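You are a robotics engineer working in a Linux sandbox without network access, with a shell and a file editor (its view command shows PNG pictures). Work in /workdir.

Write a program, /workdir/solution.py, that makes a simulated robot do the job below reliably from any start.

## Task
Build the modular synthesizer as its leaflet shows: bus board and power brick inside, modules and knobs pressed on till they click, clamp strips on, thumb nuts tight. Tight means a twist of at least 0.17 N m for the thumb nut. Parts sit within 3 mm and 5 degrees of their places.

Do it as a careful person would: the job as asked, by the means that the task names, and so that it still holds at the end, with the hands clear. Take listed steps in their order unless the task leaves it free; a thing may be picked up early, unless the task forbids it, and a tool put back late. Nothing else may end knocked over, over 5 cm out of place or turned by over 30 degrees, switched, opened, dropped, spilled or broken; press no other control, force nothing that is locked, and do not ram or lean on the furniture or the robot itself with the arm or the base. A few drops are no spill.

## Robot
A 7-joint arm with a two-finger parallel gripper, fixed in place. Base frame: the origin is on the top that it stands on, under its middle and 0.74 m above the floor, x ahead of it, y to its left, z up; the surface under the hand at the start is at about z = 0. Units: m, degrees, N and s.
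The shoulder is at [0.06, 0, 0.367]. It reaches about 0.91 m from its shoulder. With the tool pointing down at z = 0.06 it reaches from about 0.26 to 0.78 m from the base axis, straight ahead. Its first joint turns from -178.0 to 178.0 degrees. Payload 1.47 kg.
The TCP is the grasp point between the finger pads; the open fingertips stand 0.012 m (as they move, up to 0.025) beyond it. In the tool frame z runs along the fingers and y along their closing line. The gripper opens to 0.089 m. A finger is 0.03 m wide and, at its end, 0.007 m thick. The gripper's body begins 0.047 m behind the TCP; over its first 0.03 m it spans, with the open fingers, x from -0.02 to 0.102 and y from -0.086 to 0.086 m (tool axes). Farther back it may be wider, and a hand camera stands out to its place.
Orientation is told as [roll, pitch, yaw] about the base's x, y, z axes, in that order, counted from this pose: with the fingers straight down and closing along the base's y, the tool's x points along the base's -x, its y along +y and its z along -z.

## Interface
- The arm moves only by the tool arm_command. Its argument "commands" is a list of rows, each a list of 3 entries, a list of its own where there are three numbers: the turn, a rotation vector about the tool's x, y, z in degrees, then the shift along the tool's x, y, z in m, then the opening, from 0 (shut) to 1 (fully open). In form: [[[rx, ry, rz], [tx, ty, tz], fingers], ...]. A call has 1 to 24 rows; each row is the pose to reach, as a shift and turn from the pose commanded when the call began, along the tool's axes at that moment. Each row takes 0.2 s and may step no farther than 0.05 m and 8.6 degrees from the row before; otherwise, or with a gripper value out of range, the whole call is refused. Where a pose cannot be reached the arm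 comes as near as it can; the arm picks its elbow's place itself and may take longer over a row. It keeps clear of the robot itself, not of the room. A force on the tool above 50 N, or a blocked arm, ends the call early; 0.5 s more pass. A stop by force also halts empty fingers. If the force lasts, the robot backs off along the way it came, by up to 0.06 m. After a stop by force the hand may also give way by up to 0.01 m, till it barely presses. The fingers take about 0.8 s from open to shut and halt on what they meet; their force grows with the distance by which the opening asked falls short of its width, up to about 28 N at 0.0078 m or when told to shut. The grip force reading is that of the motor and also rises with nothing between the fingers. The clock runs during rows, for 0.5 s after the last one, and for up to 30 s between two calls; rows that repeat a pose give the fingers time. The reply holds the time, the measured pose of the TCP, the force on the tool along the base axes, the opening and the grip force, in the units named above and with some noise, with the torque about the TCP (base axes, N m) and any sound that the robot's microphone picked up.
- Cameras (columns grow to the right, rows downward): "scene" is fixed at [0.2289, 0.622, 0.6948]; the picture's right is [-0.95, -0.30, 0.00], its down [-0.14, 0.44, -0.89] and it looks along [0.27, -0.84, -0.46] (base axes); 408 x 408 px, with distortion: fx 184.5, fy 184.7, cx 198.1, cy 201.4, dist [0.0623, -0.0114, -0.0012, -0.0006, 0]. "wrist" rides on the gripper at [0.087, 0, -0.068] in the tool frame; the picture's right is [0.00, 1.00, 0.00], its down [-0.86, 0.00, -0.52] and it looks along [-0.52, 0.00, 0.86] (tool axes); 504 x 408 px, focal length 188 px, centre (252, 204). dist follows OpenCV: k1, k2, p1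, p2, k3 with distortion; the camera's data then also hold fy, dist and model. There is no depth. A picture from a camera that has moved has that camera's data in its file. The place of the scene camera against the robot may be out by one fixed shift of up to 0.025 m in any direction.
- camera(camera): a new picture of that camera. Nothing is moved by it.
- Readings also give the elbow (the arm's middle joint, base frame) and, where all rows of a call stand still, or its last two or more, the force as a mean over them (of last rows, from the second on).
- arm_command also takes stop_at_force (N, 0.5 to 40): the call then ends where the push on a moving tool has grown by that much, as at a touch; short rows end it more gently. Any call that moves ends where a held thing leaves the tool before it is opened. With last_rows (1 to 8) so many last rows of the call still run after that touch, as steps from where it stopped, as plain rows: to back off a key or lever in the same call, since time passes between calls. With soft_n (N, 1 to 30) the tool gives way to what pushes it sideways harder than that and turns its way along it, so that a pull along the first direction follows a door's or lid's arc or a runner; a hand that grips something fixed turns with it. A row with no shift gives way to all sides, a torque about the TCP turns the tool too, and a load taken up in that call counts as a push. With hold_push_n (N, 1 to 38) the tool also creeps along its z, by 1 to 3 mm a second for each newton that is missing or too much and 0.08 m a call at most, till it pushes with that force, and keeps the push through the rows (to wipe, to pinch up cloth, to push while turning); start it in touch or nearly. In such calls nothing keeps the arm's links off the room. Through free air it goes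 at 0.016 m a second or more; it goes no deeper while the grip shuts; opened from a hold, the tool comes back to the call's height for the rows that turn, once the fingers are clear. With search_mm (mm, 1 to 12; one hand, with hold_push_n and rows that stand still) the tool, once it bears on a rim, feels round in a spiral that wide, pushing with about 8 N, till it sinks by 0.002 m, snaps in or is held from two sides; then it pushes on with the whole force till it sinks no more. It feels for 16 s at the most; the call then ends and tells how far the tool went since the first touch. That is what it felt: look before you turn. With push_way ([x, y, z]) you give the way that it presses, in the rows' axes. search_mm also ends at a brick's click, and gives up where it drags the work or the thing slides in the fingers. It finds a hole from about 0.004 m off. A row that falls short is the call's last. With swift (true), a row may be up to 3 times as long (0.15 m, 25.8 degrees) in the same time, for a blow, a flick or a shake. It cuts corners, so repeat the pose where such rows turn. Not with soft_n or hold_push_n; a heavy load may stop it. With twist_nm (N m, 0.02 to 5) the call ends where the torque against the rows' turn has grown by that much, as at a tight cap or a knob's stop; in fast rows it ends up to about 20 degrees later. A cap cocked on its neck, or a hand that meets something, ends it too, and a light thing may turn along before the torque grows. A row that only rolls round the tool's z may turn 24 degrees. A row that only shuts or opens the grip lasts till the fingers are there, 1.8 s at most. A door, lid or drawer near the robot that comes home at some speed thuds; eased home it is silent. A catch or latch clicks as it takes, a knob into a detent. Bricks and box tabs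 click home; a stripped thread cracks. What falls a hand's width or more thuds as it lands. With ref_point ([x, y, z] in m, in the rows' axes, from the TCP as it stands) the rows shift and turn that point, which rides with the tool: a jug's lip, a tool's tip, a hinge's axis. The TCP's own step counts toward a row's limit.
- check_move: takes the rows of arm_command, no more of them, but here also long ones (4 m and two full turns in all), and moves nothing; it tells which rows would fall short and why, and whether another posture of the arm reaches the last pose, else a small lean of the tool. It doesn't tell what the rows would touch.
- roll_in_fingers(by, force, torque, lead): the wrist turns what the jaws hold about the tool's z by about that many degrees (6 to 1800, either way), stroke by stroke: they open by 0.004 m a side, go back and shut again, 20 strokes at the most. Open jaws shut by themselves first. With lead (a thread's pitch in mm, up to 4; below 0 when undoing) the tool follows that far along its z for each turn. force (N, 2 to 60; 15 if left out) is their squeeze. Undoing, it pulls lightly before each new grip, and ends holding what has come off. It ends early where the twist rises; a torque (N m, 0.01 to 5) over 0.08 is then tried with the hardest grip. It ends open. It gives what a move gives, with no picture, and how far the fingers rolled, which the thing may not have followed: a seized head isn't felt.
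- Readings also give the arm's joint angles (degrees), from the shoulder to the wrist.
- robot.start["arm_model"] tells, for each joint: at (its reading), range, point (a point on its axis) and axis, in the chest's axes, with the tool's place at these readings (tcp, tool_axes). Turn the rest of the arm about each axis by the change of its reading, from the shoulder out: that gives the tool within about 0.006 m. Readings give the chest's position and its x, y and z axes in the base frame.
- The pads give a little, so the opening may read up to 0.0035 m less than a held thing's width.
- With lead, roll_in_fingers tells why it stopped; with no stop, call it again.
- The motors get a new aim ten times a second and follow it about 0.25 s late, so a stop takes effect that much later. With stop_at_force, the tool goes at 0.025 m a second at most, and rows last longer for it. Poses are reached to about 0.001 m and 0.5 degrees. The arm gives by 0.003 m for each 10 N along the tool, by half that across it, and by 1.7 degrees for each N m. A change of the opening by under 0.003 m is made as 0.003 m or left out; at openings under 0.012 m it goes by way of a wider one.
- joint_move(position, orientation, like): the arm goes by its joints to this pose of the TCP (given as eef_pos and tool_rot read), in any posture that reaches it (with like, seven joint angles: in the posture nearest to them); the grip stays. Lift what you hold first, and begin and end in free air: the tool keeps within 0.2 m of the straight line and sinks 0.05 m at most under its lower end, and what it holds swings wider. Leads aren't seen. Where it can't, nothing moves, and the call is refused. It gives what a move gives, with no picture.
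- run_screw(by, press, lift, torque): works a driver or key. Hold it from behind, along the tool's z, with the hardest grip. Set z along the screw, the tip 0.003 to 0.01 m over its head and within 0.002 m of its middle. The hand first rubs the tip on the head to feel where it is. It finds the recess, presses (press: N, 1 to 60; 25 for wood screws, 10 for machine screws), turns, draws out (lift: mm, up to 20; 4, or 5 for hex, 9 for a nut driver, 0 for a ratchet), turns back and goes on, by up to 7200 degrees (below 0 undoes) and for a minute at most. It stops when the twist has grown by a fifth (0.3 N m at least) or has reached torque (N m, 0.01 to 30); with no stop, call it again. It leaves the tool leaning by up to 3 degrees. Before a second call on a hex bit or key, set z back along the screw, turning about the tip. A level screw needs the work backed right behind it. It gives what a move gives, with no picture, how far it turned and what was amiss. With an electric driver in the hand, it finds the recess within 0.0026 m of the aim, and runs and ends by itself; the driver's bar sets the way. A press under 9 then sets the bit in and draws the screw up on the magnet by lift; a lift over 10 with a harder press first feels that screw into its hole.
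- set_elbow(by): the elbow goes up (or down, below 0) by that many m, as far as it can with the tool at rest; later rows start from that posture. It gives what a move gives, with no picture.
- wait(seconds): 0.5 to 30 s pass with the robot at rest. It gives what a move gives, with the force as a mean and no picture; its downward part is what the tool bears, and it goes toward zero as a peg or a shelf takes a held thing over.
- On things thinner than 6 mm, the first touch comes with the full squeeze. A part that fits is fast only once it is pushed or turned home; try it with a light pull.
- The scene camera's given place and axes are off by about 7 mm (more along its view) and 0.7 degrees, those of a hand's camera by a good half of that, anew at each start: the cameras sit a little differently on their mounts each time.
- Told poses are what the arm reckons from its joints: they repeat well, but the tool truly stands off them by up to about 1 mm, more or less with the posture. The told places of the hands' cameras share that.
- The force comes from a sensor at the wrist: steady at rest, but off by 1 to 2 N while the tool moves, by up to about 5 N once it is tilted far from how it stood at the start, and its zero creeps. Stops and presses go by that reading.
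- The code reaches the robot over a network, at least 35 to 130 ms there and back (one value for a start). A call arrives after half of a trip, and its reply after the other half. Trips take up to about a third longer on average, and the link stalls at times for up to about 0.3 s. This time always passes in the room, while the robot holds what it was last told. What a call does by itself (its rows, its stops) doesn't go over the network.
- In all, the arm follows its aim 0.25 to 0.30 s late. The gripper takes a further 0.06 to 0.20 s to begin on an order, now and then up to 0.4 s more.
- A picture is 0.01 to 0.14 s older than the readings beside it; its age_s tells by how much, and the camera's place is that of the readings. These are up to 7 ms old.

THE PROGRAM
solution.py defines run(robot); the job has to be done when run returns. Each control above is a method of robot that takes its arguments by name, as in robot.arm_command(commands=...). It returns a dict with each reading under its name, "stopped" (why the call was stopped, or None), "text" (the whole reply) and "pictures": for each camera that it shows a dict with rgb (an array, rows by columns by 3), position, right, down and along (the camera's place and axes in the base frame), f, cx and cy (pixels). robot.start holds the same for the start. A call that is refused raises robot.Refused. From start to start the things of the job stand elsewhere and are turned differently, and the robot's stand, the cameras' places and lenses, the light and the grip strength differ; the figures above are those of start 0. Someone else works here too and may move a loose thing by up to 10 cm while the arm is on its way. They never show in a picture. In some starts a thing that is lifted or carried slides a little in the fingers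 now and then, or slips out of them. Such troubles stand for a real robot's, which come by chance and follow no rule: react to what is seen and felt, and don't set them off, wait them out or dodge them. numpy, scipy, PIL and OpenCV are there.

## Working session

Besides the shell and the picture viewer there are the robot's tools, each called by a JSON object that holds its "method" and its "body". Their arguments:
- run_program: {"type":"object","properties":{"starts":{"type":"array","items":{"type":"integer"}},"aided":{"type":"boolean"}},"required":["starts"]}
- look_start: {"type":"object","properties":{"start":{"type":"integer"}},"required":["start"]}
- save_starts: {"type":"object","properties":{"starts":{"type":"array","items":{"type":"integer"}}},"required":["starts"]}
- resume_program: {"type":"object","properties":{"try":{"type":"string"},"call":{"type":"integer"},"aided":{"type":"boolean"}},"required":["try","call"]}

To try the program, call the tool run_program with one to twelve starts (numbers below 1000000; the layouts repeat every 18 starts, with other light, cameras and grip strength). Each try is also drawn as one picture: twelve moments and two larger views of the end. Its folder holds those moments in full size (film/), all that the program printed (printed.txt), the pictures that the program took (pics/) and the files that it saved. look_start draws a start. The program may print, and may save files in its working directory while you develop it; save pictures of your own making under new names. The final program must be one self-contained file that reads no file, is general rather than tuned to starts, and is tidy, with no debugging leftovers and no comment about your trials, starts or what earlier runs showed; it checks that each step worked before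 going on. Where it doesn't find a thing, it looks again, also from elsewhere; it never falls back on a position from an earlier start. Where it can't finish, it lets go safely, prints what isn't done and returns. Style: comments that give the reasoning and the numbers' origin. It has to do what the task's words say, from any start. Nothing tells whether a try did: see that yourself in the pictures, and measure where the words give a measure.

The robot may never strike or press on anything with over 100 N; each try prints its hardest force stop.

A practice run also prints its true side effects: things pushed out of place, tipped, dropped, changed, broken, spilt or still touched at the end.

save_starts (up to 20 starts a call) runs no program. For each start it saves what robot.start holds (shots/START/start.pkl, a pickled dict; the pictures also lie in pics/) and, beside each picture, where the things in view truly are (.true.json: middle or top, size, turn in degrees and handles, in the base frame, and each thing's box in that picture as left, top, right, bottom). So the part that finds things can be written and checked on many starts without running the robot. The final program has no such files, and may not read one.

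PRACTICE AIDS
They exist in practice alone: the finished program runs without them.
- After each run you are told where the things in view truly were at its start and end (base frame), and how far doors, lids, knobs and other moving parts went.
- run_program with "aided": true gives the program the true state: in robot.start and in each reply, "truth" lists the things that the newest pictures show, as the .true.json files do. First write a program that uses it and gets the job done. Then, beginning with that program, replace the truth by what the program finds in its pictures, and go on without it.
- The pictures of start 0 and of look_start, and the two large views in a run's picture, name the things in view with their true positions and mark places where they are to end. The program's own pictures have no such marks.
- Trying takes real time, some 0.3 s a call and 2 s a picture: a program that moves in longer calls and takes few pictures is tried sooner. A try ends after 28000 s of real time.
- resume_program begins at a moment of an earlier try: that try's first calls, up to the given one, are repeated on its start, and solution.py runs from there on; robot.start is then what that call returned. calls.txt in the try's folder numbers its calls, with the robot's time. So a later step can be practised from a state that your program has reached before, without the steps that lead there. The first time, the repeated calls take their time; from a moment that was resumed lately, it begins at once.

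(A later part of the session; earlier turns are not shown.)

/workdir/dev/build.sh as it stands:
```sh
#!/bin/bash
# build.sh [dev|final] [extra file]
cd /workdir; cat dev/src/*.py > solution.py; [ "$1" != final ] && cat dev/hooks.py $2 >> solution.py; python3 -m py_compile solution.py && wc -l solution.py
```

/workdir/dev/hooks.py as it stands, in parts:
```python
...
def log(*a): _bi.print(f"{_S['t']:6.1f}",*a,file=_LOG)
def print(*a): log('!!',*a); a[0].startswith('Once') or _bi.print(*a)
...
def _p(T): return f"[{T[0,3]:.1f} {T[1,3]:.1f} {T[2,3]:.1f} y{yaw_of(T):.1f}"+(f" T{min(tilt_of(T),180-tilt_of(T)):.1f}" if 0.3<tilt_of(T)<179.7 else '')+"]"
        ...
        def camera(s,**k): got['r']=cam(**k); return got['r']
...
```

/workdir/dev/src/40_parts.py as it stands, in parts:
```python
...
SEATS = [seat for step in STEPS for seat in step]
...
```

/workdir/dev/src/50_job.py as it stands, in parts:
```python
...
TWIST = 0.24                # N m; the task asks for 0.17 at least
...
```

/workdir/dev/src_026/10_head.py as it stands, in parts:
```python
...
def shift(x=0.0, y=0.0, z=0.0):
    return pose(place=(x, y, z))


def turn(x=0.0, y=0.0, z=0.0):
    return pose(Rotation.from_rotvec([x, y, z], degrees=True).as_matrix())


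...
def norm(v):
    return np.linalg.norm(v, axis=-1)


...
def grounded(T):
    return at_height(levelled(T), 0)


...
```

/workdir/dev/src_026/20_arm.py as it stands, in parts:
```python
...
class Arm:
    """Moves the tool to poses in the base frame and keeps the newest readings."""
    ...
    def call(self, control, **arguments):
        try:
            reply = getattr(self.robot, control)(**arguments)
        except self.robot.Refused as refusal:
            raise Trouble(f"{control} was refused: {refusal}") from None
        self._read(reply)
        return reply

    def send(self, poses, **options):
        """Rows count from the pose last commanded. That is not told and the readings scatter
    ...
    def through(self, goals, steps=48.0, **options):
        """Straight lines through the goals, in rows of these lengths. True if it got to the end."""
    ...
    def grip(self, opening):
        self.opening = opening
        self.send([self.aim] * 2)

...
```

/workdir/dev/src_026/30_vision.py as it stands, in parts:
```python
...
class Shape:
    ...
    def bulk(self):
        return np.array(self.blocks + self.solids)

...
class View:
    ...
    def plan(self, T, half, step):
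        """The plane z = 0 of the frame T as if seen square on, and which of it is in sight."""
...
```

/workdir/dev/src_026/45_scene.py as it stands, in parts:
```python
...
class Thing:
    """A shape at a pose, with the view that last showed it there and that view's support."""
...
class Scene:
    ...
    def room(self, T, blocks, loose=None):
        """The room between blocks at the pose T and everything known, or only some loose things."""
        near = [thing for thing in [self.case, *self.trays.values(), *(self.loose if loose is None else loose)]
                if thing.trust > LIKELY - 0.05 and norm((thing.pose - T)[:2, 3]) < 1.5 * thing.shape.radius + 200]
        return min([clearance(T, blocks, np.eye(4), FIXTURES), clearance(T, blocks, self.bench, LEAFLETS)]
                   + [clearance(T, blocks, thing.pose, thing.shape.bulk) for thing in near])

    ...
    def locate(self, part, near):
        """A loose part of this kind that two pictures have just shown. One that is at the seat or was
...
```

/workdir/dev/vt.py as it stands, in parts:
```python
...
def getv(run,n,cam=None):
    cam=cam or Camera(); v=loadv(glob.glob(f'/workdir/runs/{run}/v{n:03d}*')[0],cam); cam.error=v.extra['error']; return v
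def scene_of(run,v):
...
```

```bash
cd /workdir; grep -a 'roll0' runs/027_start104/log.txt runs/027_start102/log.txt | sed 's/  */ /g; s/runs.027_start//; s/.log.txt//' | cut -c1-210; grep -a -m1 '#268' runs/027_start112/log.txt | cut -c100-700
```

```text
104: 550.2 #218 roll0 [-121.7 58.3 88.2 y14.4] F [-0.4, -0.2, -0.3] w 37.2 [-28 42 -50 122 51 41 143] fingers rolled: 1080.0 | strokes: 7
104: 612.9 #219 roll0 [-121.3 59.3 86.4 y-5.6] F [-0.3, -0.2, -0.4] w 37.2 [-24 46 -55 121 57 45 160] fingers rolled: 920.0 | strokes: 6
104: 645.8 #220 roll0 [-121.7 58.7 86.5 y161.1] F [-0.1, -0.2, -0.4] w 36.9 [-48 32 -28 124 29 31 11] fingers rolled: 182.0 | strokes: 4 | stopped: the twist at the wrist rose to the torque asked for
104: 744.3 #239 roll0 [122.5 -56.2 87.9 y44.7 T0.8] F [-0.2, -0.3, -0.6] w 35.9 [ 24 18 -60 157 51 21 142] fingers rolled: 1080.0 | strokes: 7
104: 804.2 #240 roll0 [122.3 -56.2 86.3 y24.3 T0.7] F [-0.4, -0.4, -0.5] w 35.9 [ 22 18 -58 157 51 20 162] fingers rolled: 920.0 | strokes: 6
104: 828.3 #241 roll0 [122.8 -56.5 86.2 y87.6 T0.8] F [-0.2, -0.2, -0.6] w 35.9 [ 9 13 -47 158 38 16 109] fingers rolled: 131.0 | strokes: 3 | stopped: the twist at the wrist rose to the torque asked for
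104: 926.1 #262 roll0 [121.8 58.6 88.4 y59.4 T0.7] F [-0.1, -0.3, -0.5] w 37.2 [-44 -2 -23 173 -2 9 146] fingers rolled: 1050.0 | strokes: 7
104: 986.9 #263 roll0 [123.7 62.6 82.1 y48.7 T0.5] F [-0.1, -0.2, -0.4] w 36.9 [-41 0 -26 174 1 6 154] fingers rolled: 910.0 | strokes: 6
104:1001.3 #264 roll0 [128.9 66.0 82.6 y122.7] F [1.4, -0.1, -5.9] w 23.6 [-43 -1 -25 175 -4 6 83] stops so far: 1, the hardest at 52 N | stopped: the force on the tool passed its limit at 52 N (the readings ar
104:1034.8 #265 roll0 [137.5 69.1 86.2 y-125.4 T0.6] F [0.0, 0.0, -0.3] w 35.9 [-30 -4 -44 176 -20 8 -19] stops so far: 1, the hardest at 52 N | fingers rolled: 164.0 | strokes: 5 | stopped: the twist at the wr
104:1162.3 #295 roll0 [-122.6 -57.6 88.3 y28.8 T0.7] F [-0.1, -0.4, -0.4] w 35.5 [-22 41 -46 119 48 40 144] stops so far: 1, the hardest at 52 N | fingers rolled: 1080.0 | strokes: 7
104:1221.8 #296 roll0 [-121.6 -57.1 86.1 y8.5 T0.9] F [0.2, -0.2, -0.3] w 35.9 [-16 46 -52 118 55 43 160] stops so far: 1, the hardest at 52 N | fingers rolled: 920.0 | strokes: 6
104:1246.1 #297 roll0 [-121.9 -56.9 85.7 y69.2 T1.0] F [0.2, -0.3, -0.5] w 35.9 [-23 40 -43 120 46 37 104] stops so far: 1, the hardest at 52 N | fingers rolled: 132.0 | strokes: 3 | stopped: the twist at the w
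102: 685.8 #269 roll0 [-122.6 58.6 88.5 y14.3 T0.7] F [0.2, -0.1, -0.2] w 37.2 [-27 43 -52 121 54 43 142] fingers rolled: 1080.0 | strokes: 7
102: 745.6 #270 roll0 [-122.2 58.7 85.5 y-6.2 T0.9] F [0.5, 0.1, -0.1] w 37.2 [-24 46 -55 121 58 45 160] fingers rolled: 920.0 | strokes: 6
102: 778.0 #271 roll0 [-122.5 58.7 85.1 y168.4 T0.6] F [0.2, 0.1, 0.1] w 36.8 [-50 31 -27 124 29 31 3] fingers rolled: 184.0 | strokes: 4 | stopped: the twist at the wrist rose to the torque asked for
102: 888.5 #293 roll0 [121.4 -56.6 88.2 y44.8 T1.0] F [0.3, 0.1, -0.2] w 36.0 [ 14 13 -52 159 41 16 149] fingers rolled: 1080.0 | strokes: 7
102: 947.6 #294 roll0 [121.5 -56.8 85.2 y14.5 T0.9] F [0.4, 0.1, -0.2] w 36.8 [ 23 18 -58 157 53 20 170] fingers rolled: 930.0 | strokes: 6
102: 979.7 #295 roll0 [121.9 -55.9 84.0 y-141.5 T1.2] F [0.4, 0.1, 0.0] w 35.6 [-21 8 -21 161 18 10 -8] fingers rolled: 208.0 | strokes: 4 | stopped: the twist at the wrist rose to the torque asked for
102:1074.0 #314 roll0 [121.7 57.1 86.9 y48.9 T0.7] F [0.1, 0.2, 0.1] w 37.2 [-55 -2 -14 174 -7 7 160] fingers rolled: 1060.0 | strokes: 7
102:1142.6 #315 roll0 [121.3 58.4 83.9 y58.5 T0.6] F [0.2, 0.0, -0.4] w 35.6 [-44 0 -23 173 -4 8 148] fingers rolled: 1070.0 | strokes: 7
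102:1164.1 #316 roll0 [122.8 59.2 83.0 y155.8 T0.6] F [0.4, 0.1, -0.6] w 35.6 [-40 0 -27 173 -1 8 48] fingers rolled: 64.0 | strokes: 3 | stopped: the twist at the wrist rose to the torque asked for
102:1271.2 #336 roll0 [-122.6 -57.5 88.0 y29.6 T0.3] F [0.2, 0.3, -0.5] w 37.2 [-19 46 -49 114 52 44 140] fingers rolled: 1080.0 | strokes: 7
102:1331.3 #337 roll0 [-124.3 -57.5 86.0 y9.5 T0.8] F [0.2, 0.1, -0.4] w 37.2 [-17 48 -51 114 55 45 159] fingers rolled: 920.0 | strokes: 6
102:1363.6 #338 roll0 [-123.2 -57.3 85.4 y174.1 T1.1] F [0.0, 0.4, -0.6] w 36.8 [-41 35 -24 117 25 32 12] fingers rolled: 183.0 | strokes: 4 | stopped: the twist at the wrist rose to the torque asked for
 5  51] stops so far: 1, the hardest at 50 N | stopped: the force on the tool passed its limit at 50 N (the readings are from after the stop) | fingers rolled: 86.0 | strokes: 2
```

```bash
cd /workdir; cat > /tmp/res.py <<'E'
def run(robot):
    arm=Arm(robot); arm.opening=32; T0=arm.tool; log('start',_p(T0))
    # empty rolls, fingers open, at two speeds
    for step in (8,23.5):
        for a,b in ((0,150),(150,-150),(-150,0)):
            n=int(np.ceil(abs(b-a)/step))
            for ks in np.array_split(np.arange(1,n+1),max(2,n//12+1)):
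                rows=[[[0,0,float((b-a)/n*(k-ks[0]+1))],[0,0,0],32/89] for k in ks]
                arm.call('arm_command',commands=rows)
    for k in range(16):
        r=arm.call('roll_in_fingers',by=150,torque=TWIST,lead=1)
        if r['stopped']: break
E
dev/build.sh dev /tmp/res.py
cat > /tmp/b1.py <<'E'
exec(open('/workdir/dev/vt.py').read())
import sys
for run in sys.argv[1:]:
    f=sorted(glob.glob(f'/workdir/runs/{run}/v*locate.pkl'))[0]; v=getv(run,int(f.split('/v')[-1][:3])); B,sc=scene_of(run,v)
    byname={s.shape.name:s.shape for s in SEATS}; sc.loose=[Thing(byname[n],T,None,.95) for n,T in v.extra['loose']]
    shape=SEATS[5].shape; out=[]
    for x in range(-260,301,40):
      for y in range(-200,241,40):
        for yaw in (0,90):
            T=grounded(sc.bench@shift(x,y))@turn(z=yaw); margin=np.array([[-25,-25,1],[25,25,0]])
            if sc.room(T,np.array([shape.bulk.min((0,1)),shape.bulk.max((0,1))])[None]+margin)<.5: continue
            r=None
            for view in sorted(reversed(sc.overviews),key=lambda view:norm((view.pose-T)[:2,3])//50)[:3]:
                image,seen,_=view.plan(T,shape.bulk[:,1,:2].max(0)+25,3.0)
                if seen.all():
                    fine,coarse=(cv2.GaussianBlur(image,(0,0),s) for s in (1,3)); r=(norm(fine-coarse)/(norm(coarse)+25)).max(); break
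            out.append((round(float(r),3) if r else 9,x,y,yaw))
    print(run,len(out),sum(o[0]<9 for o in out),sorted(out)[:7])
E
python3 /tmp/b1.py 027_start111 027_start101 027_start103 027_start105 027_start102 027_start104 027_start109 027_start110
```

```text
1867 solution.py
027_start111 69 26 [(0.012, 300, -200, 90), (0.019, 260, -200, 90), (0.099, 220, -200, 90), (0.1, -220, 200, 0), (0.131, -20, 200, 90), (0.132, -60, 200, 90), (0.23, -180, 240, 90)]
027_start101 66 28 [(0.017, 300, -200, 90), (0.019, 260, -200, 90), (0.057, -180, 200, 0), (0.065, -60, 200, 90), (0.101, -180, 240, 90), (0.105, -220, 200, 0), (0.302, -260, 160, 90)]
027_start103 65 28 [(0.013, 300, -200, 90), (0.018, 260, -200, 90), (0.054, -180, 200, 0), (0.059, -60, 200, 90), (0.096, 220, -200, 90), (0.123, -20, 200, 90), (0.235, -220, 200, 90)]
027_start105 67 50 [(0.012, 220, -200, 90), (0.015, 300, -200, 90), (0.017, 260, -200, 90), (0.029, 180, 200, 0), (0.031, 180, 240, 0), (0.038, 180, 160, 90), (0.057, -60, 240, 90)]
027_start102 46 34 [(0.017, 260, -200, 90), (0.018, 300, -200, 90), (0.052, -140, 240, 90), (0.052, -100, 240, 90), (0.055, -60, 200, 90), (0.058, -60, 240, 90), (0.17, -20, 200, 90)]
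027_start104 60 29 [(0.009, 220, -200, 90), (0.02, 260, -200, 90), (0.022, 300, -200, 90), (0.037, -180, 200, 0), (0.042, -60, 200, 90), (0.212, -220, 160, 90), (0.212, -220, 200, 90)]
027_start109 69 54 [(0.012, 300, -200, 90), (0.02, 260, -200, 90), (0.042, -100, 240, 90), (0.045, -60, 240, 90), (0.051, -20, 240, 90), (0.052, -180, 200, 0), (0.066, 220, -200, 90)]
027_start110 63 37 [(0.016, 260, -200, 90), (0.018, 300, -200, 90), (0.02, 220, -200, 90), (0.073, -180, 200, 0), (0.083, -60, 240, 90), (0.087, -220, 200, 0), (0.108, -60, 200, 90)]
```

{"method": "resume_program", "body": {"try": "027_start112", "call": 344}}

```text
start 112: the program ran to its end; ended at 1229 s after 15 calls; force stops 2, the hardest at 53 N; side effects: none; picture: runs/028_start112/film.png
truly, at the start (base frame, m): synthesizer case middle [0.22, -0.35, 0.034], turned 90.0 degrees; bus board middle [0.46, -0.436, 0.017], turned 73.0 degrees; power brick middle [0.346, -0.587, 0.013], turned 11.0 degrees; clamp strip middle [0.404, -0.328, 0.022], turned 87.0 degrees; clamp strip middle [0.357, -0.326, 0.022], turned 87.0 degrees; red oscillator module middle [0.361, -0.653, 0.026], turned 87.0 degrees; blue filter module middle [0.219, -0.647, 0.026], turned 87.0 degrees; yellow envelope module middle [0.045, -0.567, 0.022], turned -161.0 degrees; white mixer module middle [0.357, -0.729, 0.026], turned 87.0 degrees; green delay module middle [0.215, -0.723, 0.026], turned 87.0 degrees; thumb nut middle [0.195, -0.142, 0.011], turned 90.0 degrees; thumb nut middle [0.195, -0.092, 0.011], turned 90.0 degrees; thumb nut middle [0.195, -0.042, 0.011], turned 90.0 degrees; thumb nut middle [0.195, 0.008, 0.011], turned 90.0 degrees; encoder knob middle [0.305, -0.142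, 0.013], turned 90.0 degrees; encoder knob middle [0.305, -0.092, 0.013], turned 90.0 degrees
truly, at the end (base frame, m): synthesizer case middle [0.212, -0.343, 0.034], turned 90.0 degrees; clamp strip middle [0.155, -0.344, 0.053], turned 90.0 degrees; clamp strip middle [0.271, -0.343, 0.054], turned 90.0 degrees; red oscillator module middle [0.212, -0.424, 0.05], turned 90.0 degrees; blue filter module middle [0.212, -0.384, 0.05], turned 90.0 degrees; yellow envelope module middle [0.212, -0.343, 0.05], turned 90.0 degrees; white mixer module middle [0.212, -0.261, 0.05], turned 90.0 degrees; green delay module middle [0.212, -0.302, 0.05], turned 90.0 degrees; thumb nut middle [0.195, -0.142, 0.011], turned 90.0 degrees; thumb nut middle [0.154, -0.465, 0.064], turned 13.0 degrees; thumb nut middle [0.155, -0.221, 0.064], turned -24.0 degrees; thumb nut middle [0.271, -0.221, 0.065], turned 42.0 degrees; encoder knob middle [0.305, -0.142, 0.013], turned 90.0 degrees; encoder knob middle [0.305, -0.092, 0.013], turned 90.0 degrees; encoder knob middle [0.25, -0.092, 0.013], turned 90.0 degrees; encoder knob middle [0.305, -0.042, 0.013], turned 90.0 degrees
```

```bash
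cd /workdir; sed -n '262,270p' runs/027_start112/calls.txt; ls runs | tail -2; cut -c1-150 runs/028_start112/log.txt | tail -5; tail -16 solution.py
```

```text
262 846.1 s camera
263 848.6 s arm_command
264 848.7 s camera
265 851.2 s arm_command
266 912.7 s roll_in_fingers
267 982.1 s roll_in_fingers
268 996.0 s roll_in_fingers
269 997.4 s roll_in_fingers
270 998.6 s arm_command
027_start112
028_start112
1222.0    #11 arm_7 [267.0 -40.2 229.3 y-31.7] F [0.7, -0.2, -0.2] w 32.3 [ 11 -56 -26 172 -24  62  39] stops so far: 2, the hardest at 53 N
1223.8    #12 arm_6 [267.3 -39.9 229.7 y106.7] F [0.8, -0.1, -0.2] w 32.3 [ 38 -73 -50 169 -48  80 -78] stops so far: 2, the hardest at 53 N
1225.2    #13 arm_4 [267.4 -39.9 230.0 y20.8] F [0.7, -0.1, -0.3] w 32.3 [ 22 -60 -36 172 -34  67  -4] stops so far: 2, the hardest at 53 N
1226.5    #14 arm_3 [267.4 -40.0 229.9 y-43.5 T0.3] F [0.4, 0.0, -0.2] w 32.3 [  9 -55 -23 173 -21  62  49] stops so far: 2, the hardest at 53 N
1228.9    #15 roll0 [267.4 -40.0 229.9 y-43.6 T0.3] F [0.7, -0.2, -0.1] w 0.0 [  9 -55 -23 173 -21  61  49] stops so far: 2, the hardest at 53 N | fin
_run=run
def run(robot):
    try: _run(robot)
    except BaseException: log(_tb.format_exc()); raise
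def run(robot):
    arm=Arm(robot); arm.opening=32; T0=arm.tool; log('start',_p(T0))
    # empty rolls, fingers open, at two speeds
    for step in (8,23.5):
        for a,b in ((0,150),(150,-150),(-150,0)):
            n=int(np.ceil(abs(b-a)/step))
            for ks in np.array_split(np.arange(1,n+1),max(2,n//12+1)):
                rows=[[[0,0,float((b-a)/n*(k-ks[0]+1))],[0,0,0],32/89] for k in ks]
                arm.call('arm_command',commands=rows)
    for k in range(16):
        r=arm.call('roll_in_fingers',by=150,torque=TWIST,lead=1)
        if r['stopped']: break
```

{"method": "resume_program", "body": {"try": "027_start112", "call": 265}}

```text
start 112: the program ran to its end; ended at 1155 s after 29 calls; force stops 0; side effects: none; picture: runs/029_start112/film.png
truly, at the start (base frame, m): synthesizer case middle [0.22, -0.35, 0.034], turned 90.0 degrees; bus board middle [0.46, -0.436, 0.017], turned 73.0 degrees; power brick middle [0.346, -0.587, 0.013], turned 11.0 degrees; clamp strip middle [0.404, -0.328, 0.022], turned 87.0 degrees; clamp strip middle [0.357, -0.326, 0.022], turned 87.0 degrees; red oscillator module middle [0.361, -0.653, 0.026], turned 87.0 degrees; blue filter module middle [0.219, -0.647, 0.026], turned 87.0 degrees; yellow envelope module middle [0.045, -0.567, 0.022], turned -161.0 degrees; white mixer module middle [0.357, -0.729, 0.026], turned 87.0 degrees; green delay module middle [0.215, -0.723, 0.026], turned 87.0 degrees; thumb nut middle [0.195, -0.142, 0.011], turned 90.0 degrees; thumb nut middle [0.195, -0.092, 0.011], turned 90.0 degrees; thumb nut middle [0.195, -0.042, 0.011], turned 90.0 degrees; thumb nut middle [0.195, 0.008, 0.011], turned 90.0 degrees; encoder knob middle [0.305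, -0.142, 0.013], turned 90.0 degrees; encoder knob middle [0.305, -0.092, 0.013], turned 90.0 degrees
truly, at the end (base frame, m): synthesizer case middle [0.218, -0.349, 0.034], turned 89.0 degrees; clamp strip middle [0.16, -0.35, 0.053], turned 89.0 degrees; clamp strip middle [0.277, -0.351, 0.054], turned 89.0 degrees; red oscillator module middle [0.217, -0.431, 0.05], turned 89.0 degrees; blue filter module middle [0.217, -0.39, 0.05], turned 89.0 degrees; yellow envelope module middle [0.218, -0.349, 0.05], turned 89.0 degrees; white mixer module middle [0.219, -0.268, 0.05], turned 89.0 degrees; green delay module middle [0.218, -0.309, 0.05], turned 89.0 degrees; thumb nut middle [0.195, -0.142, 0.011], turned 90.0 degrees; thumb nut middle [0.158, -0.471, 0.064], turned 12.0 degrees; thumb nut middle [0.161, -0.227, 0.064], turned -41.0 degrees; thumb nut middle [0.277, -0.228, 0.065], turned 42.0 degrees; encoder knob middle [0.305, -0.142, 0.013], turned 90.0 degrees; encoder knob middle [0.305, -0.092, 0.013], turned 90.0 degrees; encoder knob middle [0.25, -0.092, 0.013], turned 90.0 degrees; encoder knob middle [0.305, -0.042, 0.013], turned 90.0 degrees
```

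```bash
cd /workdir; sed 's/  */ /g; s/ stopped: the twist.*torque asked for/ TIGHT/' runs/029_start112/log.txt | cut -c1-170
```

```text
 0.0 start [161.3 -227.1 91.1 y-60.8]
 854.0 #1 arm_10 [161.3 -227.1 91.1 y-139.8 T0.3] F [0.4, 0.0, -0.1] w 32.0 [-35 -3 -35 173 -13 10 83] 
 856.4 #2 arm_9 [161.3 -227.4 91.4 y149.2 T0.4] F [0.4, 0.1, 0.1] w 32.0 [-43 -3 -26 173 -10 10 152] 
 859.0 #3 arm_10 [161.1 -226.8 91.4 y-131.6] F [0.3, -0.1, -0.2] w 32.0 [-35 -4 -35 173 -11 10 73] 
 861.6 #4 arm_10 [161.2 -226.9 91.5 y-52.6 T0.4] F [0.3, 0.0, -0.1] w 32.0 [-27 -4 -44 173 -17 10 -2] 
 864.0 #5 arm_9 [161.3 -227.0 91.2 y18.2 T0.3] F [0.3, 0.1, -0.2] w 32.0 [-18 -4 -55 173 -20 10 -71] 
 866.4 #6 arm_9 [161.2 -227.2 91.7 y89.2 T0.3] F [0.5, 0.0, -0.2] w 32.0 [ -3 -6 -73 172 -32 12 -133] 
 869.0 #7 arm_10 [161.0 -227.3 91.3 y10.4] F [0.3, 0.1, 0.0] w 32.0 [-15 -4 -58 172 -21 11 -62] 
 871.4 #8 arm_9 [161.4 -227.2 91.1 y-60.7] F [0.4, 0.0, -0.1] w 32.0 [-25 -4 -46 173 -15 10 5] 
 873.0 #9 arm_4 [161.0 -227.1 91.6 y-146.6] F [0.8, -0.1, 0.0] w 32.0 [-36 -3 -34 173 -12 10 89] 
 874.2 #10 arm_3 [161.3 -227.1 91.5 y149.1 T0.3] F [0.2, 0.0, -0.3] w 32.0 [-43 -3 -26 173 -9 10 151] 
 876.1 #11 arm_7 [161.2 -227.0 91.4 y-49.0] F [0.4, -0.1, 0.0] w 32.0 [-26 -4 -45 173 -16 10 -6] 
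 878.0 #12 arm_6 [161.0 -226.7 91.4 y89.4] F [0.2, 0.1, -0.1] w 32.0 [ -3 -6 -72 172 -31 11 -134] 
 879.4 #13 arm_4 [161.4 -226.8 91.3 y3.4] F [0.4, 0.1, -0.4] w 32.0 [-17 -4 -56 173 -20 10 -56] 
 880.6 #14 arm_3 [160.9 -227.1 91.3 y-60.8] F [0.5, 0.0, -0.2] w 32.0 [-26 -4 -45 173 -16 10 6] 
 888.9 #15 roll0 [161.3 -227.3 91.0 y149.5] F [0.5, 0.1, 0.0] w 36.0 [-43 -3 -25 173 -8 10 150] fingers rolled: 150.0 | strokes: 2
 911.2 #16 roll0 [161.2 -227.3 90.4 y179.5] F [0.6, 0.0, -0.1] w 36.0 [-42 -3 -27 173 -7 10 119] fingers rolled: 150.0 | strokes: 3
 925.9 #17 roll0 [160.8 -227.2 90.0 y149.2 T0.3] F [0.5, 0.0, -0.3] w 36.0 [-45 -2 -23 173 -5 10 148] fingers rolled: 150.0 | strokes: 2
 948.2 #18 roll0 [161.6 -227.1 89.1 y179.3 T0.5] F [0.7, 0.0, -0.4] w 36.0 [-42 -2 -25 173 -4 10 117] fingers rolled: 150.0 | strokes: 3
 963.5 #19 roll0 [160.8 -227.4 88.6 y148.7 T0.4] F [0.7, -0.1, -0.3] w 36.0 [-45 -2 -22 173 -2 9 146] fingers rolled: 150.0 | strokes: 2
 985.5 #20 roll0 [160.5 -227.3 88.2 y178.5 T0.7] F [0.6, 0.0, -0.3] w 36.0 [-44 -2 -24 173 -1 8 115] fingers rolled: 150.0 | strokes: 3
1000.5 #21 roll0 [160.7 -227.4 87.9 y148.4 T0.6] F [0.4, -0.1, -0.4] w 36.0 [-47 -2 -20 173 -1 8 146] fingers rolled: 150.0 | strokes: 2
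1022.5 #22 roll0 [161.8 -226.4 87.1 y178.4] F [0.7, -0.2, -0.3] w 36.0 [-45 -2 -22 173 -4 8 118] fingers rolled: 150.0 | strokes: 3
1037.5 #23 roll0 [162.3 -226.3 86.9 y148.0 T0.3] F [0.7, -0.2, -0.3] w 36.0 [-47 -1 -20 173 -4 8 150] fingers rolled: 150.0 | strokes: 2
1059.4 #24 roll0 [162.7 -226.6 86.5 y177.8 T0.7] F [0.8, -0.1, -0.4] w 35.5 [-47 -1 -21 173 -6 7 121] fingers rolled: 150.0 | strokes: 3
1074.1 #25 roll0 [161.9 -226.2 87.7 y147.6 T0.6] F [0.7, -0.1, -0.5] w 36.0 [-49 -2 -19 173 -7 8 152] fingers rolled: 150.0 | strokes: 2
1096.4 #26 roll0 [162.4 -226.4 88.1 y177.4 T0.6] F [0.8, -0.4, -0.4] w 36.0 [-47 -2 -21 173 -8 9 123] fingers rolled: 150.0 | strokes: 3
1111.1 #27 roll0 [162.9 -227.2 87.8 y147.0 T0.6] F [0.7, -0.2, -0.3] w 36.0 [-49 -2 -18 173 -7 9 152] fingers rolled: 150.0 | strokes: 2
1133.6 #28 roll0 [161.6 -226.8 87.9 y176.5 T0.7] F [0.8, -0.2, -0.4] w 36.0 [-48 -2 -20 172 -6 10 122] fingers rolled: 150.0 | strokes: 3
1155.2 #29 roll0 [161.6 -226.8 87.8 y-116.9 T0.9] F [0.8, -0.3, -0.3] w 36.0 [-43 -2 -25 173 -9 9 58] fingers rolled: 103.0 | strokes: 3 | TIGHT
```

```bash
cd /workdir; cat > /tmp/res.py <<'E'
def run(robot):
    arm=Arm(robot); arm.opening=32; T0=arm.tool; log('start',_p(T0)); last={}
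    c=arm.call
    def call(*a,**k): last['r']=r=c(*a,**k); log('      M',r['moment']); return r
    arm.call=call
    depth=0
    def at(a,d): return shift(z=-d)@T0@turn(z=a)
    arm.through([at(-90,0)])
    for k in range(14):
        arm.opening=0
        arm.send([arm.aim]+[at(-90+8*i,depth+8*i/360) for i in range(1,24)],twist_nm=0.08)
        if arm.stopped: break
        depth+=184/360; arm.opening=32
        arm.send([arm.aim]+[at(94-23*i,depth) for i in range(1,9)])
    for k in range(14):
        arm.send([arm.aim@turn(z=3)]*2)
    arm.grip(32); arm.grip(0)
    for k in range(3):
        arm.send([arm.aim@turn(z=3)]*2)
    arm.grip(32)
E
dev/build.sh dev /tmp/res.py
```

```text
1875 solution.py
```

{"method": "resume_program", "body": {"try": "027_start112", "call": 265}}

```text
start 112: the program ran to its end; ended at 993 s after 44 calls; force stops 0; side effects: none; picture: runs/030_start112/film.png
truly, at the start (base frame, m): synthesizer case middle [0.22, -0.35, 0.034], turned 90.0 degrees; bus board middle [0.46, -0.436, 0.017], turned 73.0 degrees; power brick middle [0.346, -0.587, 0.013], turned 11.0 degrees; clamp strip middle [0.404, -0.328, 0.022], turned 87.0 degrees; clamp strip middle [0.357, -0.326, 0.022], turned 87.0 degrees; red oscillator module middle [0.361, -0.653, 0.026], turned 87.0 degrees; blue filter module middle [0.219, -0.647, 0.026], turned 87.0 degrees; yellow envelope module middle [0.045, -0.567, 0.022], turned -161.0 degrees; white mixer module middle [0.357, -0.729, 0.026], turned 87.0 degrees; green delay module middle [0.215, -0.723, 0.026], turned 87.0 degrees; thumb nut middle [0.195, -0.142, 0.011], turned 90.0 degrees; thumb nut middle [0.195, -0.092, 0.011], turned 90.0 degrees; thumb nut middle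 [0.195, -0.042, 0.011], turned 90.0 degrees; thumb nut middle [0.195, 0.008, 0.011], turned 90.0 degrees; encoder knob middle [0.305, -0.142, 0.013], turned 90.0 degrees; encoder knob middle [0.305, -0.092, 0.013], turned 90.0 degrees
truly, at the end (base frame, m): synthesizer case middle [0.218, -0.35, 0.034], turned 89.0 degrees; clamp strip middle [0.16, -0.35, 0.053], turned 89.0 degrees; clamp strip middle [0.277, -0.351, 0.054], turned 89.0 degrees; red oscillator module middle [0.217, -0.431, 0.05], turned 89.0 degrees; blue filter module middle [0.217, -0.391, 0.05], turned 89.0 degrees; yellow envelope module middle [0.218, -0.35, 0.05], turned 89.0 degrees; white mixer module middle [0.219, -0.268, 0.05], turned 89.0 degrees; green delay module middle [0.218, -0.309, 0.05], turned 89.0 degrees; thumb nut middle [0.195, -0.142, 0.011], turned 90.0 degrees; thumb nut middle [0.158, -0.471, 0.064], turned 12.0 degrees; thumb nut middle [0.161, -0.227, 0.064], turned -32.0 degrees; thumb nut middle [0.277, -0.229, 0.065], turned 42.0 degrees; encoder knob middle [0.305, -0.142, 0.013], turned 90.0 degrees; encoder knob middle [0.305, -0.092, 0.013], turned 90.0 degrees; encoder knob middle [0.25, -0.092, 0.013], turned 90.0 degrees; encoder knob middle [0.305, -0.042, 0.013], turned 90.0 degrees
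```

```bash
cd /workdir; sed 's/  */ /g' runs/030_start112/log.txt | awk '/ M \[/{sub(/^ *[0-9.]+ /,""); print p, $0; next}{p=$0}' | cut -c1-220 | awk 'NR<4||NR>20'
```

```text
 854.4 #1 arm_12 [161.5 -226.8 91.6 y29.5] F [0.3, 0.0, -0.2] w 32.0 [-14 -5 -60 172 -23 10 -80]  M [0.0, 0.02, 0.01]
 861.4 #2 arm_24 [160.5 -227.6 91.0 y-154.9] F [-1.0, -2.4, -0.1] w 23.7 [-37 -3 -32 173 -10 10 96]  M [0.01, 0.04, 0.02]
 864.1 #3 arm_9 [161.7 -226.7 90.9 y29.4] F [0.4, -0.1, 0.0] w 32.0 [-13 -4 -60 172 -22 11 -80]  M [0.01, 0.05, 0.0]
 955.2 #21 arm_9 [161.9 -226.7 86.1 y29.4] F [0.6, 0.0, -0.2] w 32.0 [-28 -1 -40 173 -5 8 -92]  M [-0.02, 0.08, 0.0]
 961.4 #22 arm_24 [160.9 -227.4 85.3 y-155.0] F [-2.1, 1.3, 1.3] w 24.0 [-37 -1 -30 172 -3 8 91]  M [-0.05, 0.04, -0.01]
 964.0 #23 arm_9 [161.9 -226.9 84.8 y29.6] F [0.6, 0.0, -0.3] w 32.0 [-29 -1 -38 173 -4 8 -93]  M [-0.02, 0.07, 0.0]
 972.2 #24 arm_24 [161.0 -227.5 85.0 y-136.9] F [2.8, -0.9, -0.2] w 24.0 [-36 -1 -31 173 -3 8 73] stopped in row 24: the torque grew by the amount asked M [0.06, 0.12, -0.06]
 973.2 #25 arm_2 [160.9 -227.5 85.1 y-139.7] F [2.3, -1.3, -0.3] w 24.0 [-36 -1 -31 173 -2 8 75]  M [0.03, 0.13, 0.05]
 974.1 #26 arm_2 [161.0 -227.6 85.1 y-142.8] F [0.9, 0.2, 0.3] w 24.0 [-36 -1 -30 173 -3 8 79]  M [-0.02, -0.03, -0.05]
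 975.1 #27 arm_2 [160.9 -227.5 85.1 y-145.8] F [2.9, -1.5, -0.3] w 24.0 [-36 -1 -30 173 -3 8 82]  M [0.05, 0.13, 0.0]
 976.2 #28 arm_2 [160.8 -227.5 85.1 y-148.7] F [-1.3, 0.5, 3.8] w 23.7 [-36 -1 -30 173 -2 8 84]  M [-0.08, 0.02, 0.0]
 977.2 #29 arm_2 [160.9 -227.5 85.1 y-151.7] F [-1.2, 0.0, 2.6] w 23.7 [-37 -1 -30 173 -3 8 88]  M [-0.08, 0.0, -0.01]
 978.1 #30 arm_2 [160.9 -227.5 85.1 y-154.7] F [0.6, -0.6, -0.1] w 23.7 [-37 -1 -30 173 -3 8 90]  M [0.02, 0.11, 0.19]
 979.1 #31 arm_2 [160.9 -227.5 85.1 y-157.5] F [-1.5, -0.2, 3.0] w 23.7 [-37 -1 -30 173 -4 8 94]  M [-0.03, 0.06, 0.16]
 980.1 #32 arm_2 [161.0 -227.4 85.1 y-160.5] F [0.1, -0.2, 0.8] w 23.7 [-37 -1 -30 173 -4 8 97]  M [-0.11, -0.03, 0.1]
 981.1 #33 arm_2 [161.0 -227.4 85.1 y-163.4] F [2.9, 1.4, -0.2] w 23.7 [-37 -1 -30 173 -3 8 100]  M [0.0, 0.0, 0.21]
 982.1 #34 arm_2 [161.0 -227.4 85.1 y-166.3] F [1.6, -0.7, -0.3] w 24.0 [-37 -1 -30 173 -3 8 103]  M [-0.13, 0.1, 0.28]
 983.1 #35 arm_2 [160.9 -227.5 85.1 y-169.4] F [-0.1, -0.3, 0.5] w 24.0 [-37 -1 -30 173 -3 8 106]  M [-0.03, 0.03, 0.12]
 984.1 #36 arm_2 [161.0 -227.4 85.1 y-172.5] F [0.9, -0.1, -0.5] w 24.0 [-37 -1 -30 173 -3 8 109]  M [0.12, 0.1, 0.27]
 985.1 #37 arm_2 [160.6 -227.5 85.1 y-175.3] F [1.1, -0.5, -0.3] w 24.3 [-38 -1 -29 173 -2 8 111]  M [0.16, 0.06, 0.18]
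 986.1 #38 arm_2 [160.7 -227.4 85.1 y-178.6] F [0.8, 0.0, -0.5] w 24.3 [-38 -1 -29 173 -2 8 114]  M [-0.2, 0.02, 0.09]
 987.5 #39 arm_2 [160.8 -227.5 85.0 y-178.7] F [0.5, -0.3, -0.2] w 32.3 [-38 -1 -29 173 -3 8 115]  M [0.02, 0.07, 0.0]
 988.9 #40 arm_2 [160.8 -227.5 85.1 y-178.7] F [-0.1, 0.7, 1.8] w 24.3 [-38 -1 -29 173 -3 8 115]  M [0.05, 0.12, 0.13]
 989.9 #41 arm_2 [160.9 -227.4 85.0 y178.5] F [1.6, -0.3, -0.3] w 24.3 [-38 -1 -29 173 -3 8 118]  M [-0.16, 0.06, 0.11]
 990.9 #42 arm_2 [161.0 -227.4 85.0 y175.5] F [0.9, 0.0, -0.4] w 24.3 [-38 -1 -29 173 -3 8 120]  M [-0.18, 0.02, 0.05]
 991.9 #43 arm_2 [160.8 -227.4 85.0 y172.3] F [0.5, -0.2, -0.2] w 24.3 [-38 -1 -29 173 -3 8 123]  M [0.07, 0.11, 0.13]
 993.3 #44 arm_2 [160.8 -227.4 85.0 y172.3] F [0.6, -0.2, -0.3] w 32.0 [-38 -1 -29 173 -3 8 124]  M [0.01, 0.08, 0.0]
```

```bash
cd /workdir; cat > /tmp/res.py <<'E'
def run(robot):
    arm=Arm(robot); arm.opening=32; T0=arm.tool; log('start',_p(T0)); depth=0
    def at(a,d): return shift(z=-d)@T0@turn(z=a)
    def nut():
        robot.camera(camera='scene'); tr=robot.camera(camera='wrist')['truth']; tr=tr['things'] if isinstance(tr,dict) else tr
        log('NUT',[{k:v for k,v in t.items() if k not in('box','size','name')} for t in tr if t['name']=='thumb nut' and norm(np.array(t['centre'][:2])*1000-T0[:2,3])<20],[t['yaw'] for t in tr if 'case' in t['name']])
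    arm.through([at(-90,0)])
    for k in range(11):
        arm.opening=0
        arm.send([arm.aim]+[at(-90+23*i,depth+23*i/360) for i in range(1,9)])
        depth+=184/360; arm.opening=32
        arm.send([arm.aim]+[at(94-23*i,depth) for i in range(1,9)])
    nut()
    for torque in (0.08,0.12,0.17,0.17,0.24,0.24,0.24,0.3,0.3,0.36):
        arm.opening=36; arm.through([at(0,depth+.3)])
        arm.call('roll_in_fingers',by=360,torque=torque,lead=1); log('asked',torque); nut()
E
dev/build.sh dev /tmp/res.py
```

```text
1871 solution.py
```

{"method": "resume_program", "body": {"try": "027_start112", "call": 265, "aided": true}}

```text
start 112: the program ran to its end; ended at 1125 s after 65 calls; force stops 1, the hardest at 56 N; side effects: none; picture: runs/031_start112/film.png
truly, at the start (base frame, m): synthesizer case middle [0.22, -0.35, 0.034], turned 90.0 degrees; bus board middle [0.46, -0.436, 0.017], turned 73.0 degrees; power brick middle [0.346, -0.587, 0.013], turned 11.0 degrees; clamp strip middle [0.404, -0.328, 0.022], turned 87.0 degrees; clamp strip middle [0.357, -0.326, 0.022], turned 87.0 degrees; red oscillator module middle [0.361, -0.653, 0.026], turned 87.0 degrees; blue filter module middle [0.219, -0.647, 0.026], turned 87.0 degrees; yellow envelope module middle [0.045, -0.567, 0.022], turned -161.0 degrees; white mixer module middle [0.357, -0.729, 0.026], turned 87.0 degrees; green delay module middle [0.215, -0.723, 0.026], turned 87.0 degrees; thumb nut middle [0.195, -0.142, 0.011], turned 90.0 degrees; thumb nut middle [0.195, -0.092, 0.011], turned 90.0 degrees; thumb nut middle [0.195, -0.042, 0.011], turned 90.0 degrees; thumb nut middle [0.195, 0.008, 0.011], turned 90.0 degrees; encoder knob middle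 [0.305, -0.142, 0.013], turned 90.0 degrees; encoder knob middle [0.305, -0.092, 0.013], turned 90.0 degrees
truly, at the end (base frame, m): synthesizer case middle [0.214, -0.343, 0.034], turned 89.0 degrees; bus board middle [0.188, -0.342, 0.019], turned 89.0 degrees; power brick middle [0.241, -0.343, 0.017], turned 89.0 degrees; clamp strip middle [0.157, -0.342, 0.053], turned 89.0 degrees; clamp strip middle [0.273, -0.344, 0.054], turned 89.0 degrees; red oscillator module middle [0.213, -0.424, 0.05], turned 89.0 degrees; blue filter module middle [0.214, -0.383, 0.05], turned 89.0 degrees; yellow envelope module middle [0.214, -0.343, 0.05], turned 89.0 degrees; white mixer module middle [0.216, -0.261, 0.05], turned 89.0 degrees; green delay module middle [0.215, -0.302, 0.05], turned 89.0 degrees; thumb nut middle [0.195, -0.142, 0.011], turned 90.0 degrees; thumb nut middle [0.154, -0.463, 0.064], turned 12.0 degrees; thumb nut middle [0.159, -0.219, 0.064], turned -44.0 degrees; thumb nut middle [0.275, -0.222, 0.065], turned 41.0 degrees; encoder knob middle [0.305, -0.142, 0.013], turned 90.0 degrees; encoder knob middle [0.305, -0.092, 0.013], turned 90.0 degrees
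```

```bash
cd /workdir; sed 's/  */ /g; s/ F \[.*\] fingers/ fingers/; s/the twist at the wrist rose to the torque asked for/TIGHT/' runs/031_start112/log.txt | grep -v 'arm_' | cut -c1-220
```

```text
 0.0 start [161.3 -227.1 91.1 y-60.8]
 918.2 NUT [{'centre': [0.161, -0.227, 0.065], 'yaw': 149.0, 'tilt': 0, 'foot_top_z': [0.058, 0.072]}] [89.0]
 945.4 #25 roll0 [158.5 -228.4 82.8 y-55.5 T0.3] fingers rolled: 163.0 | strokes: 4 | stopped: TIGHT
 945.4 asked 0.08
 945.4 NUT [{'centre': [0.158, -0.228, 0.065], 'yaw': -16.0, 'tilt': 0, 'foot_top_z': [0.058, 0.072]}] [90.0]
 958.1 #27 roll0 [159.1 -228.6 84.7 y-76.5 T0.4] fingers rolled: 10.0 | strokes: 2 | stopped: TIGHT
 958.1 asked 0.12
 958.1 NUT [{'centre': [0.159, -0.227, 0.064], 'yaw': -31.0, 'tilt': 0, 'foot_top_z': [0.057, 0.071]}] [90.0]
 971.5 #29 roll0 [159.1 -228.0 85.9 y-82.7 T0.4] fingers rolled: 20.0 | strokes: 2 | stopped: TIGHT
 971.5 asked 0.17
 971.5 NUT [{'centre': [0.159, -0.227, 0.064], 'yaw': -38.0, 'tilt': 0, 'foot_top_z': [0.057, 0.071]}] [90.0]
 986.2 #31 roll0 [159.9 -227.7 86.0 y-31.0 T0.4] fingers rolled: 30.0 | strokes: 2 | stopped: TIGHT
 986.2 asked 0.17
 986.2 NUT [{'centre': [0.159, -0.227, 0.064], 'yaw': -39.0, 'tilt': 0, 'foot_top_z': [0.057, 0.071]}] [90.0]
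1046.2 #33 roll0 [157.9 -226.9 86.7 y-122.6 T0.5] fingers rolled: 353.0 | strokes: 8 | stopped: TIGHT
1046.2 asked 0.24
1046.2 NUT [{'centre': [0.158, -0.227, 0.064], 'yaw': -43.0, 'tilt': 0, 'foot_top_z': [0.057, 0.071]}] [90.0]
1059.9 #35 roll0 [158.7 -228.8 86.1 y-61.0] fingers rolled: 0.0 | strokes: 2 | stopped: TIGHT
1059.9 asked 0.24
1059.9 NUT [{'centre': [0.158, -0.227, 0.064], 'yaw': -43.0, 'tilt': 0, 'foot_top_z': [0.057, 0.071]}] [90.0]
1072.2 #37 roll0 [157.9 -228.9 85.0 y-60.6] fingers rolled: 0.0 | strokes: 2 | stopped: TIGHT
1072.2 asked 0.24
1072.2 NUT [{'centre': [0.157, -0.227, 0.064], 'yaw': -43.0, 'tilt': 0, 'foot_top_z': [0.057, 0.071]}] [90.0]
1084.9 #39 roll0 [158.6 -229.1 84.9 y-63.0] fingers rolled: 1.0 | strokes: 2 | stopped: TIGHT
1084.9 asked 0.3
1084.9 NUT [{'centre': [0.157, -0.227, 0.064], 'yaw': -43.0, 'tilt': 0, 'foot_top_z': [0.057, 0.071]}] [90.0]
1110.5 #41 roll0 [160.8 -224.7 82.2 y-74.1 T0.4] F [1.1, 4.8, 4.3] w 24.3 [-34 0 -32 173 0 8 9] stops so far: 1, the hardest at 56 N | stopped: the force on the tool passed its limit at 56 N (the readings are from after 
1110.5 asked 0.3
1110.5 NUT [{'centre': [0.159, -0.219, 0.064], 'yaw': -46.0, 'tilt': 0, 'foot_top_z': [0.057, 0.071]}] [89.0]
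1124.9 #43 roll0 [158.6 -228.2 85.5 y-93.3 T0.4] F [0.8, -0.5, -0.4] w 36.0 [-37 -1 -31 173 -6 8 31] stops so far: 1, the hardest at 56 N | fingers rolled: 28.0 | strokes: 2 | stopped: TIGHT
1124.9 asked 0.36
1124.9 NUT [{'centre': [0.159, -0.219, 0.064], 'yaw': -44.0, 'tilt': 0, 'foot_top_z': [0.057, 0.071]}] [89.0]
```

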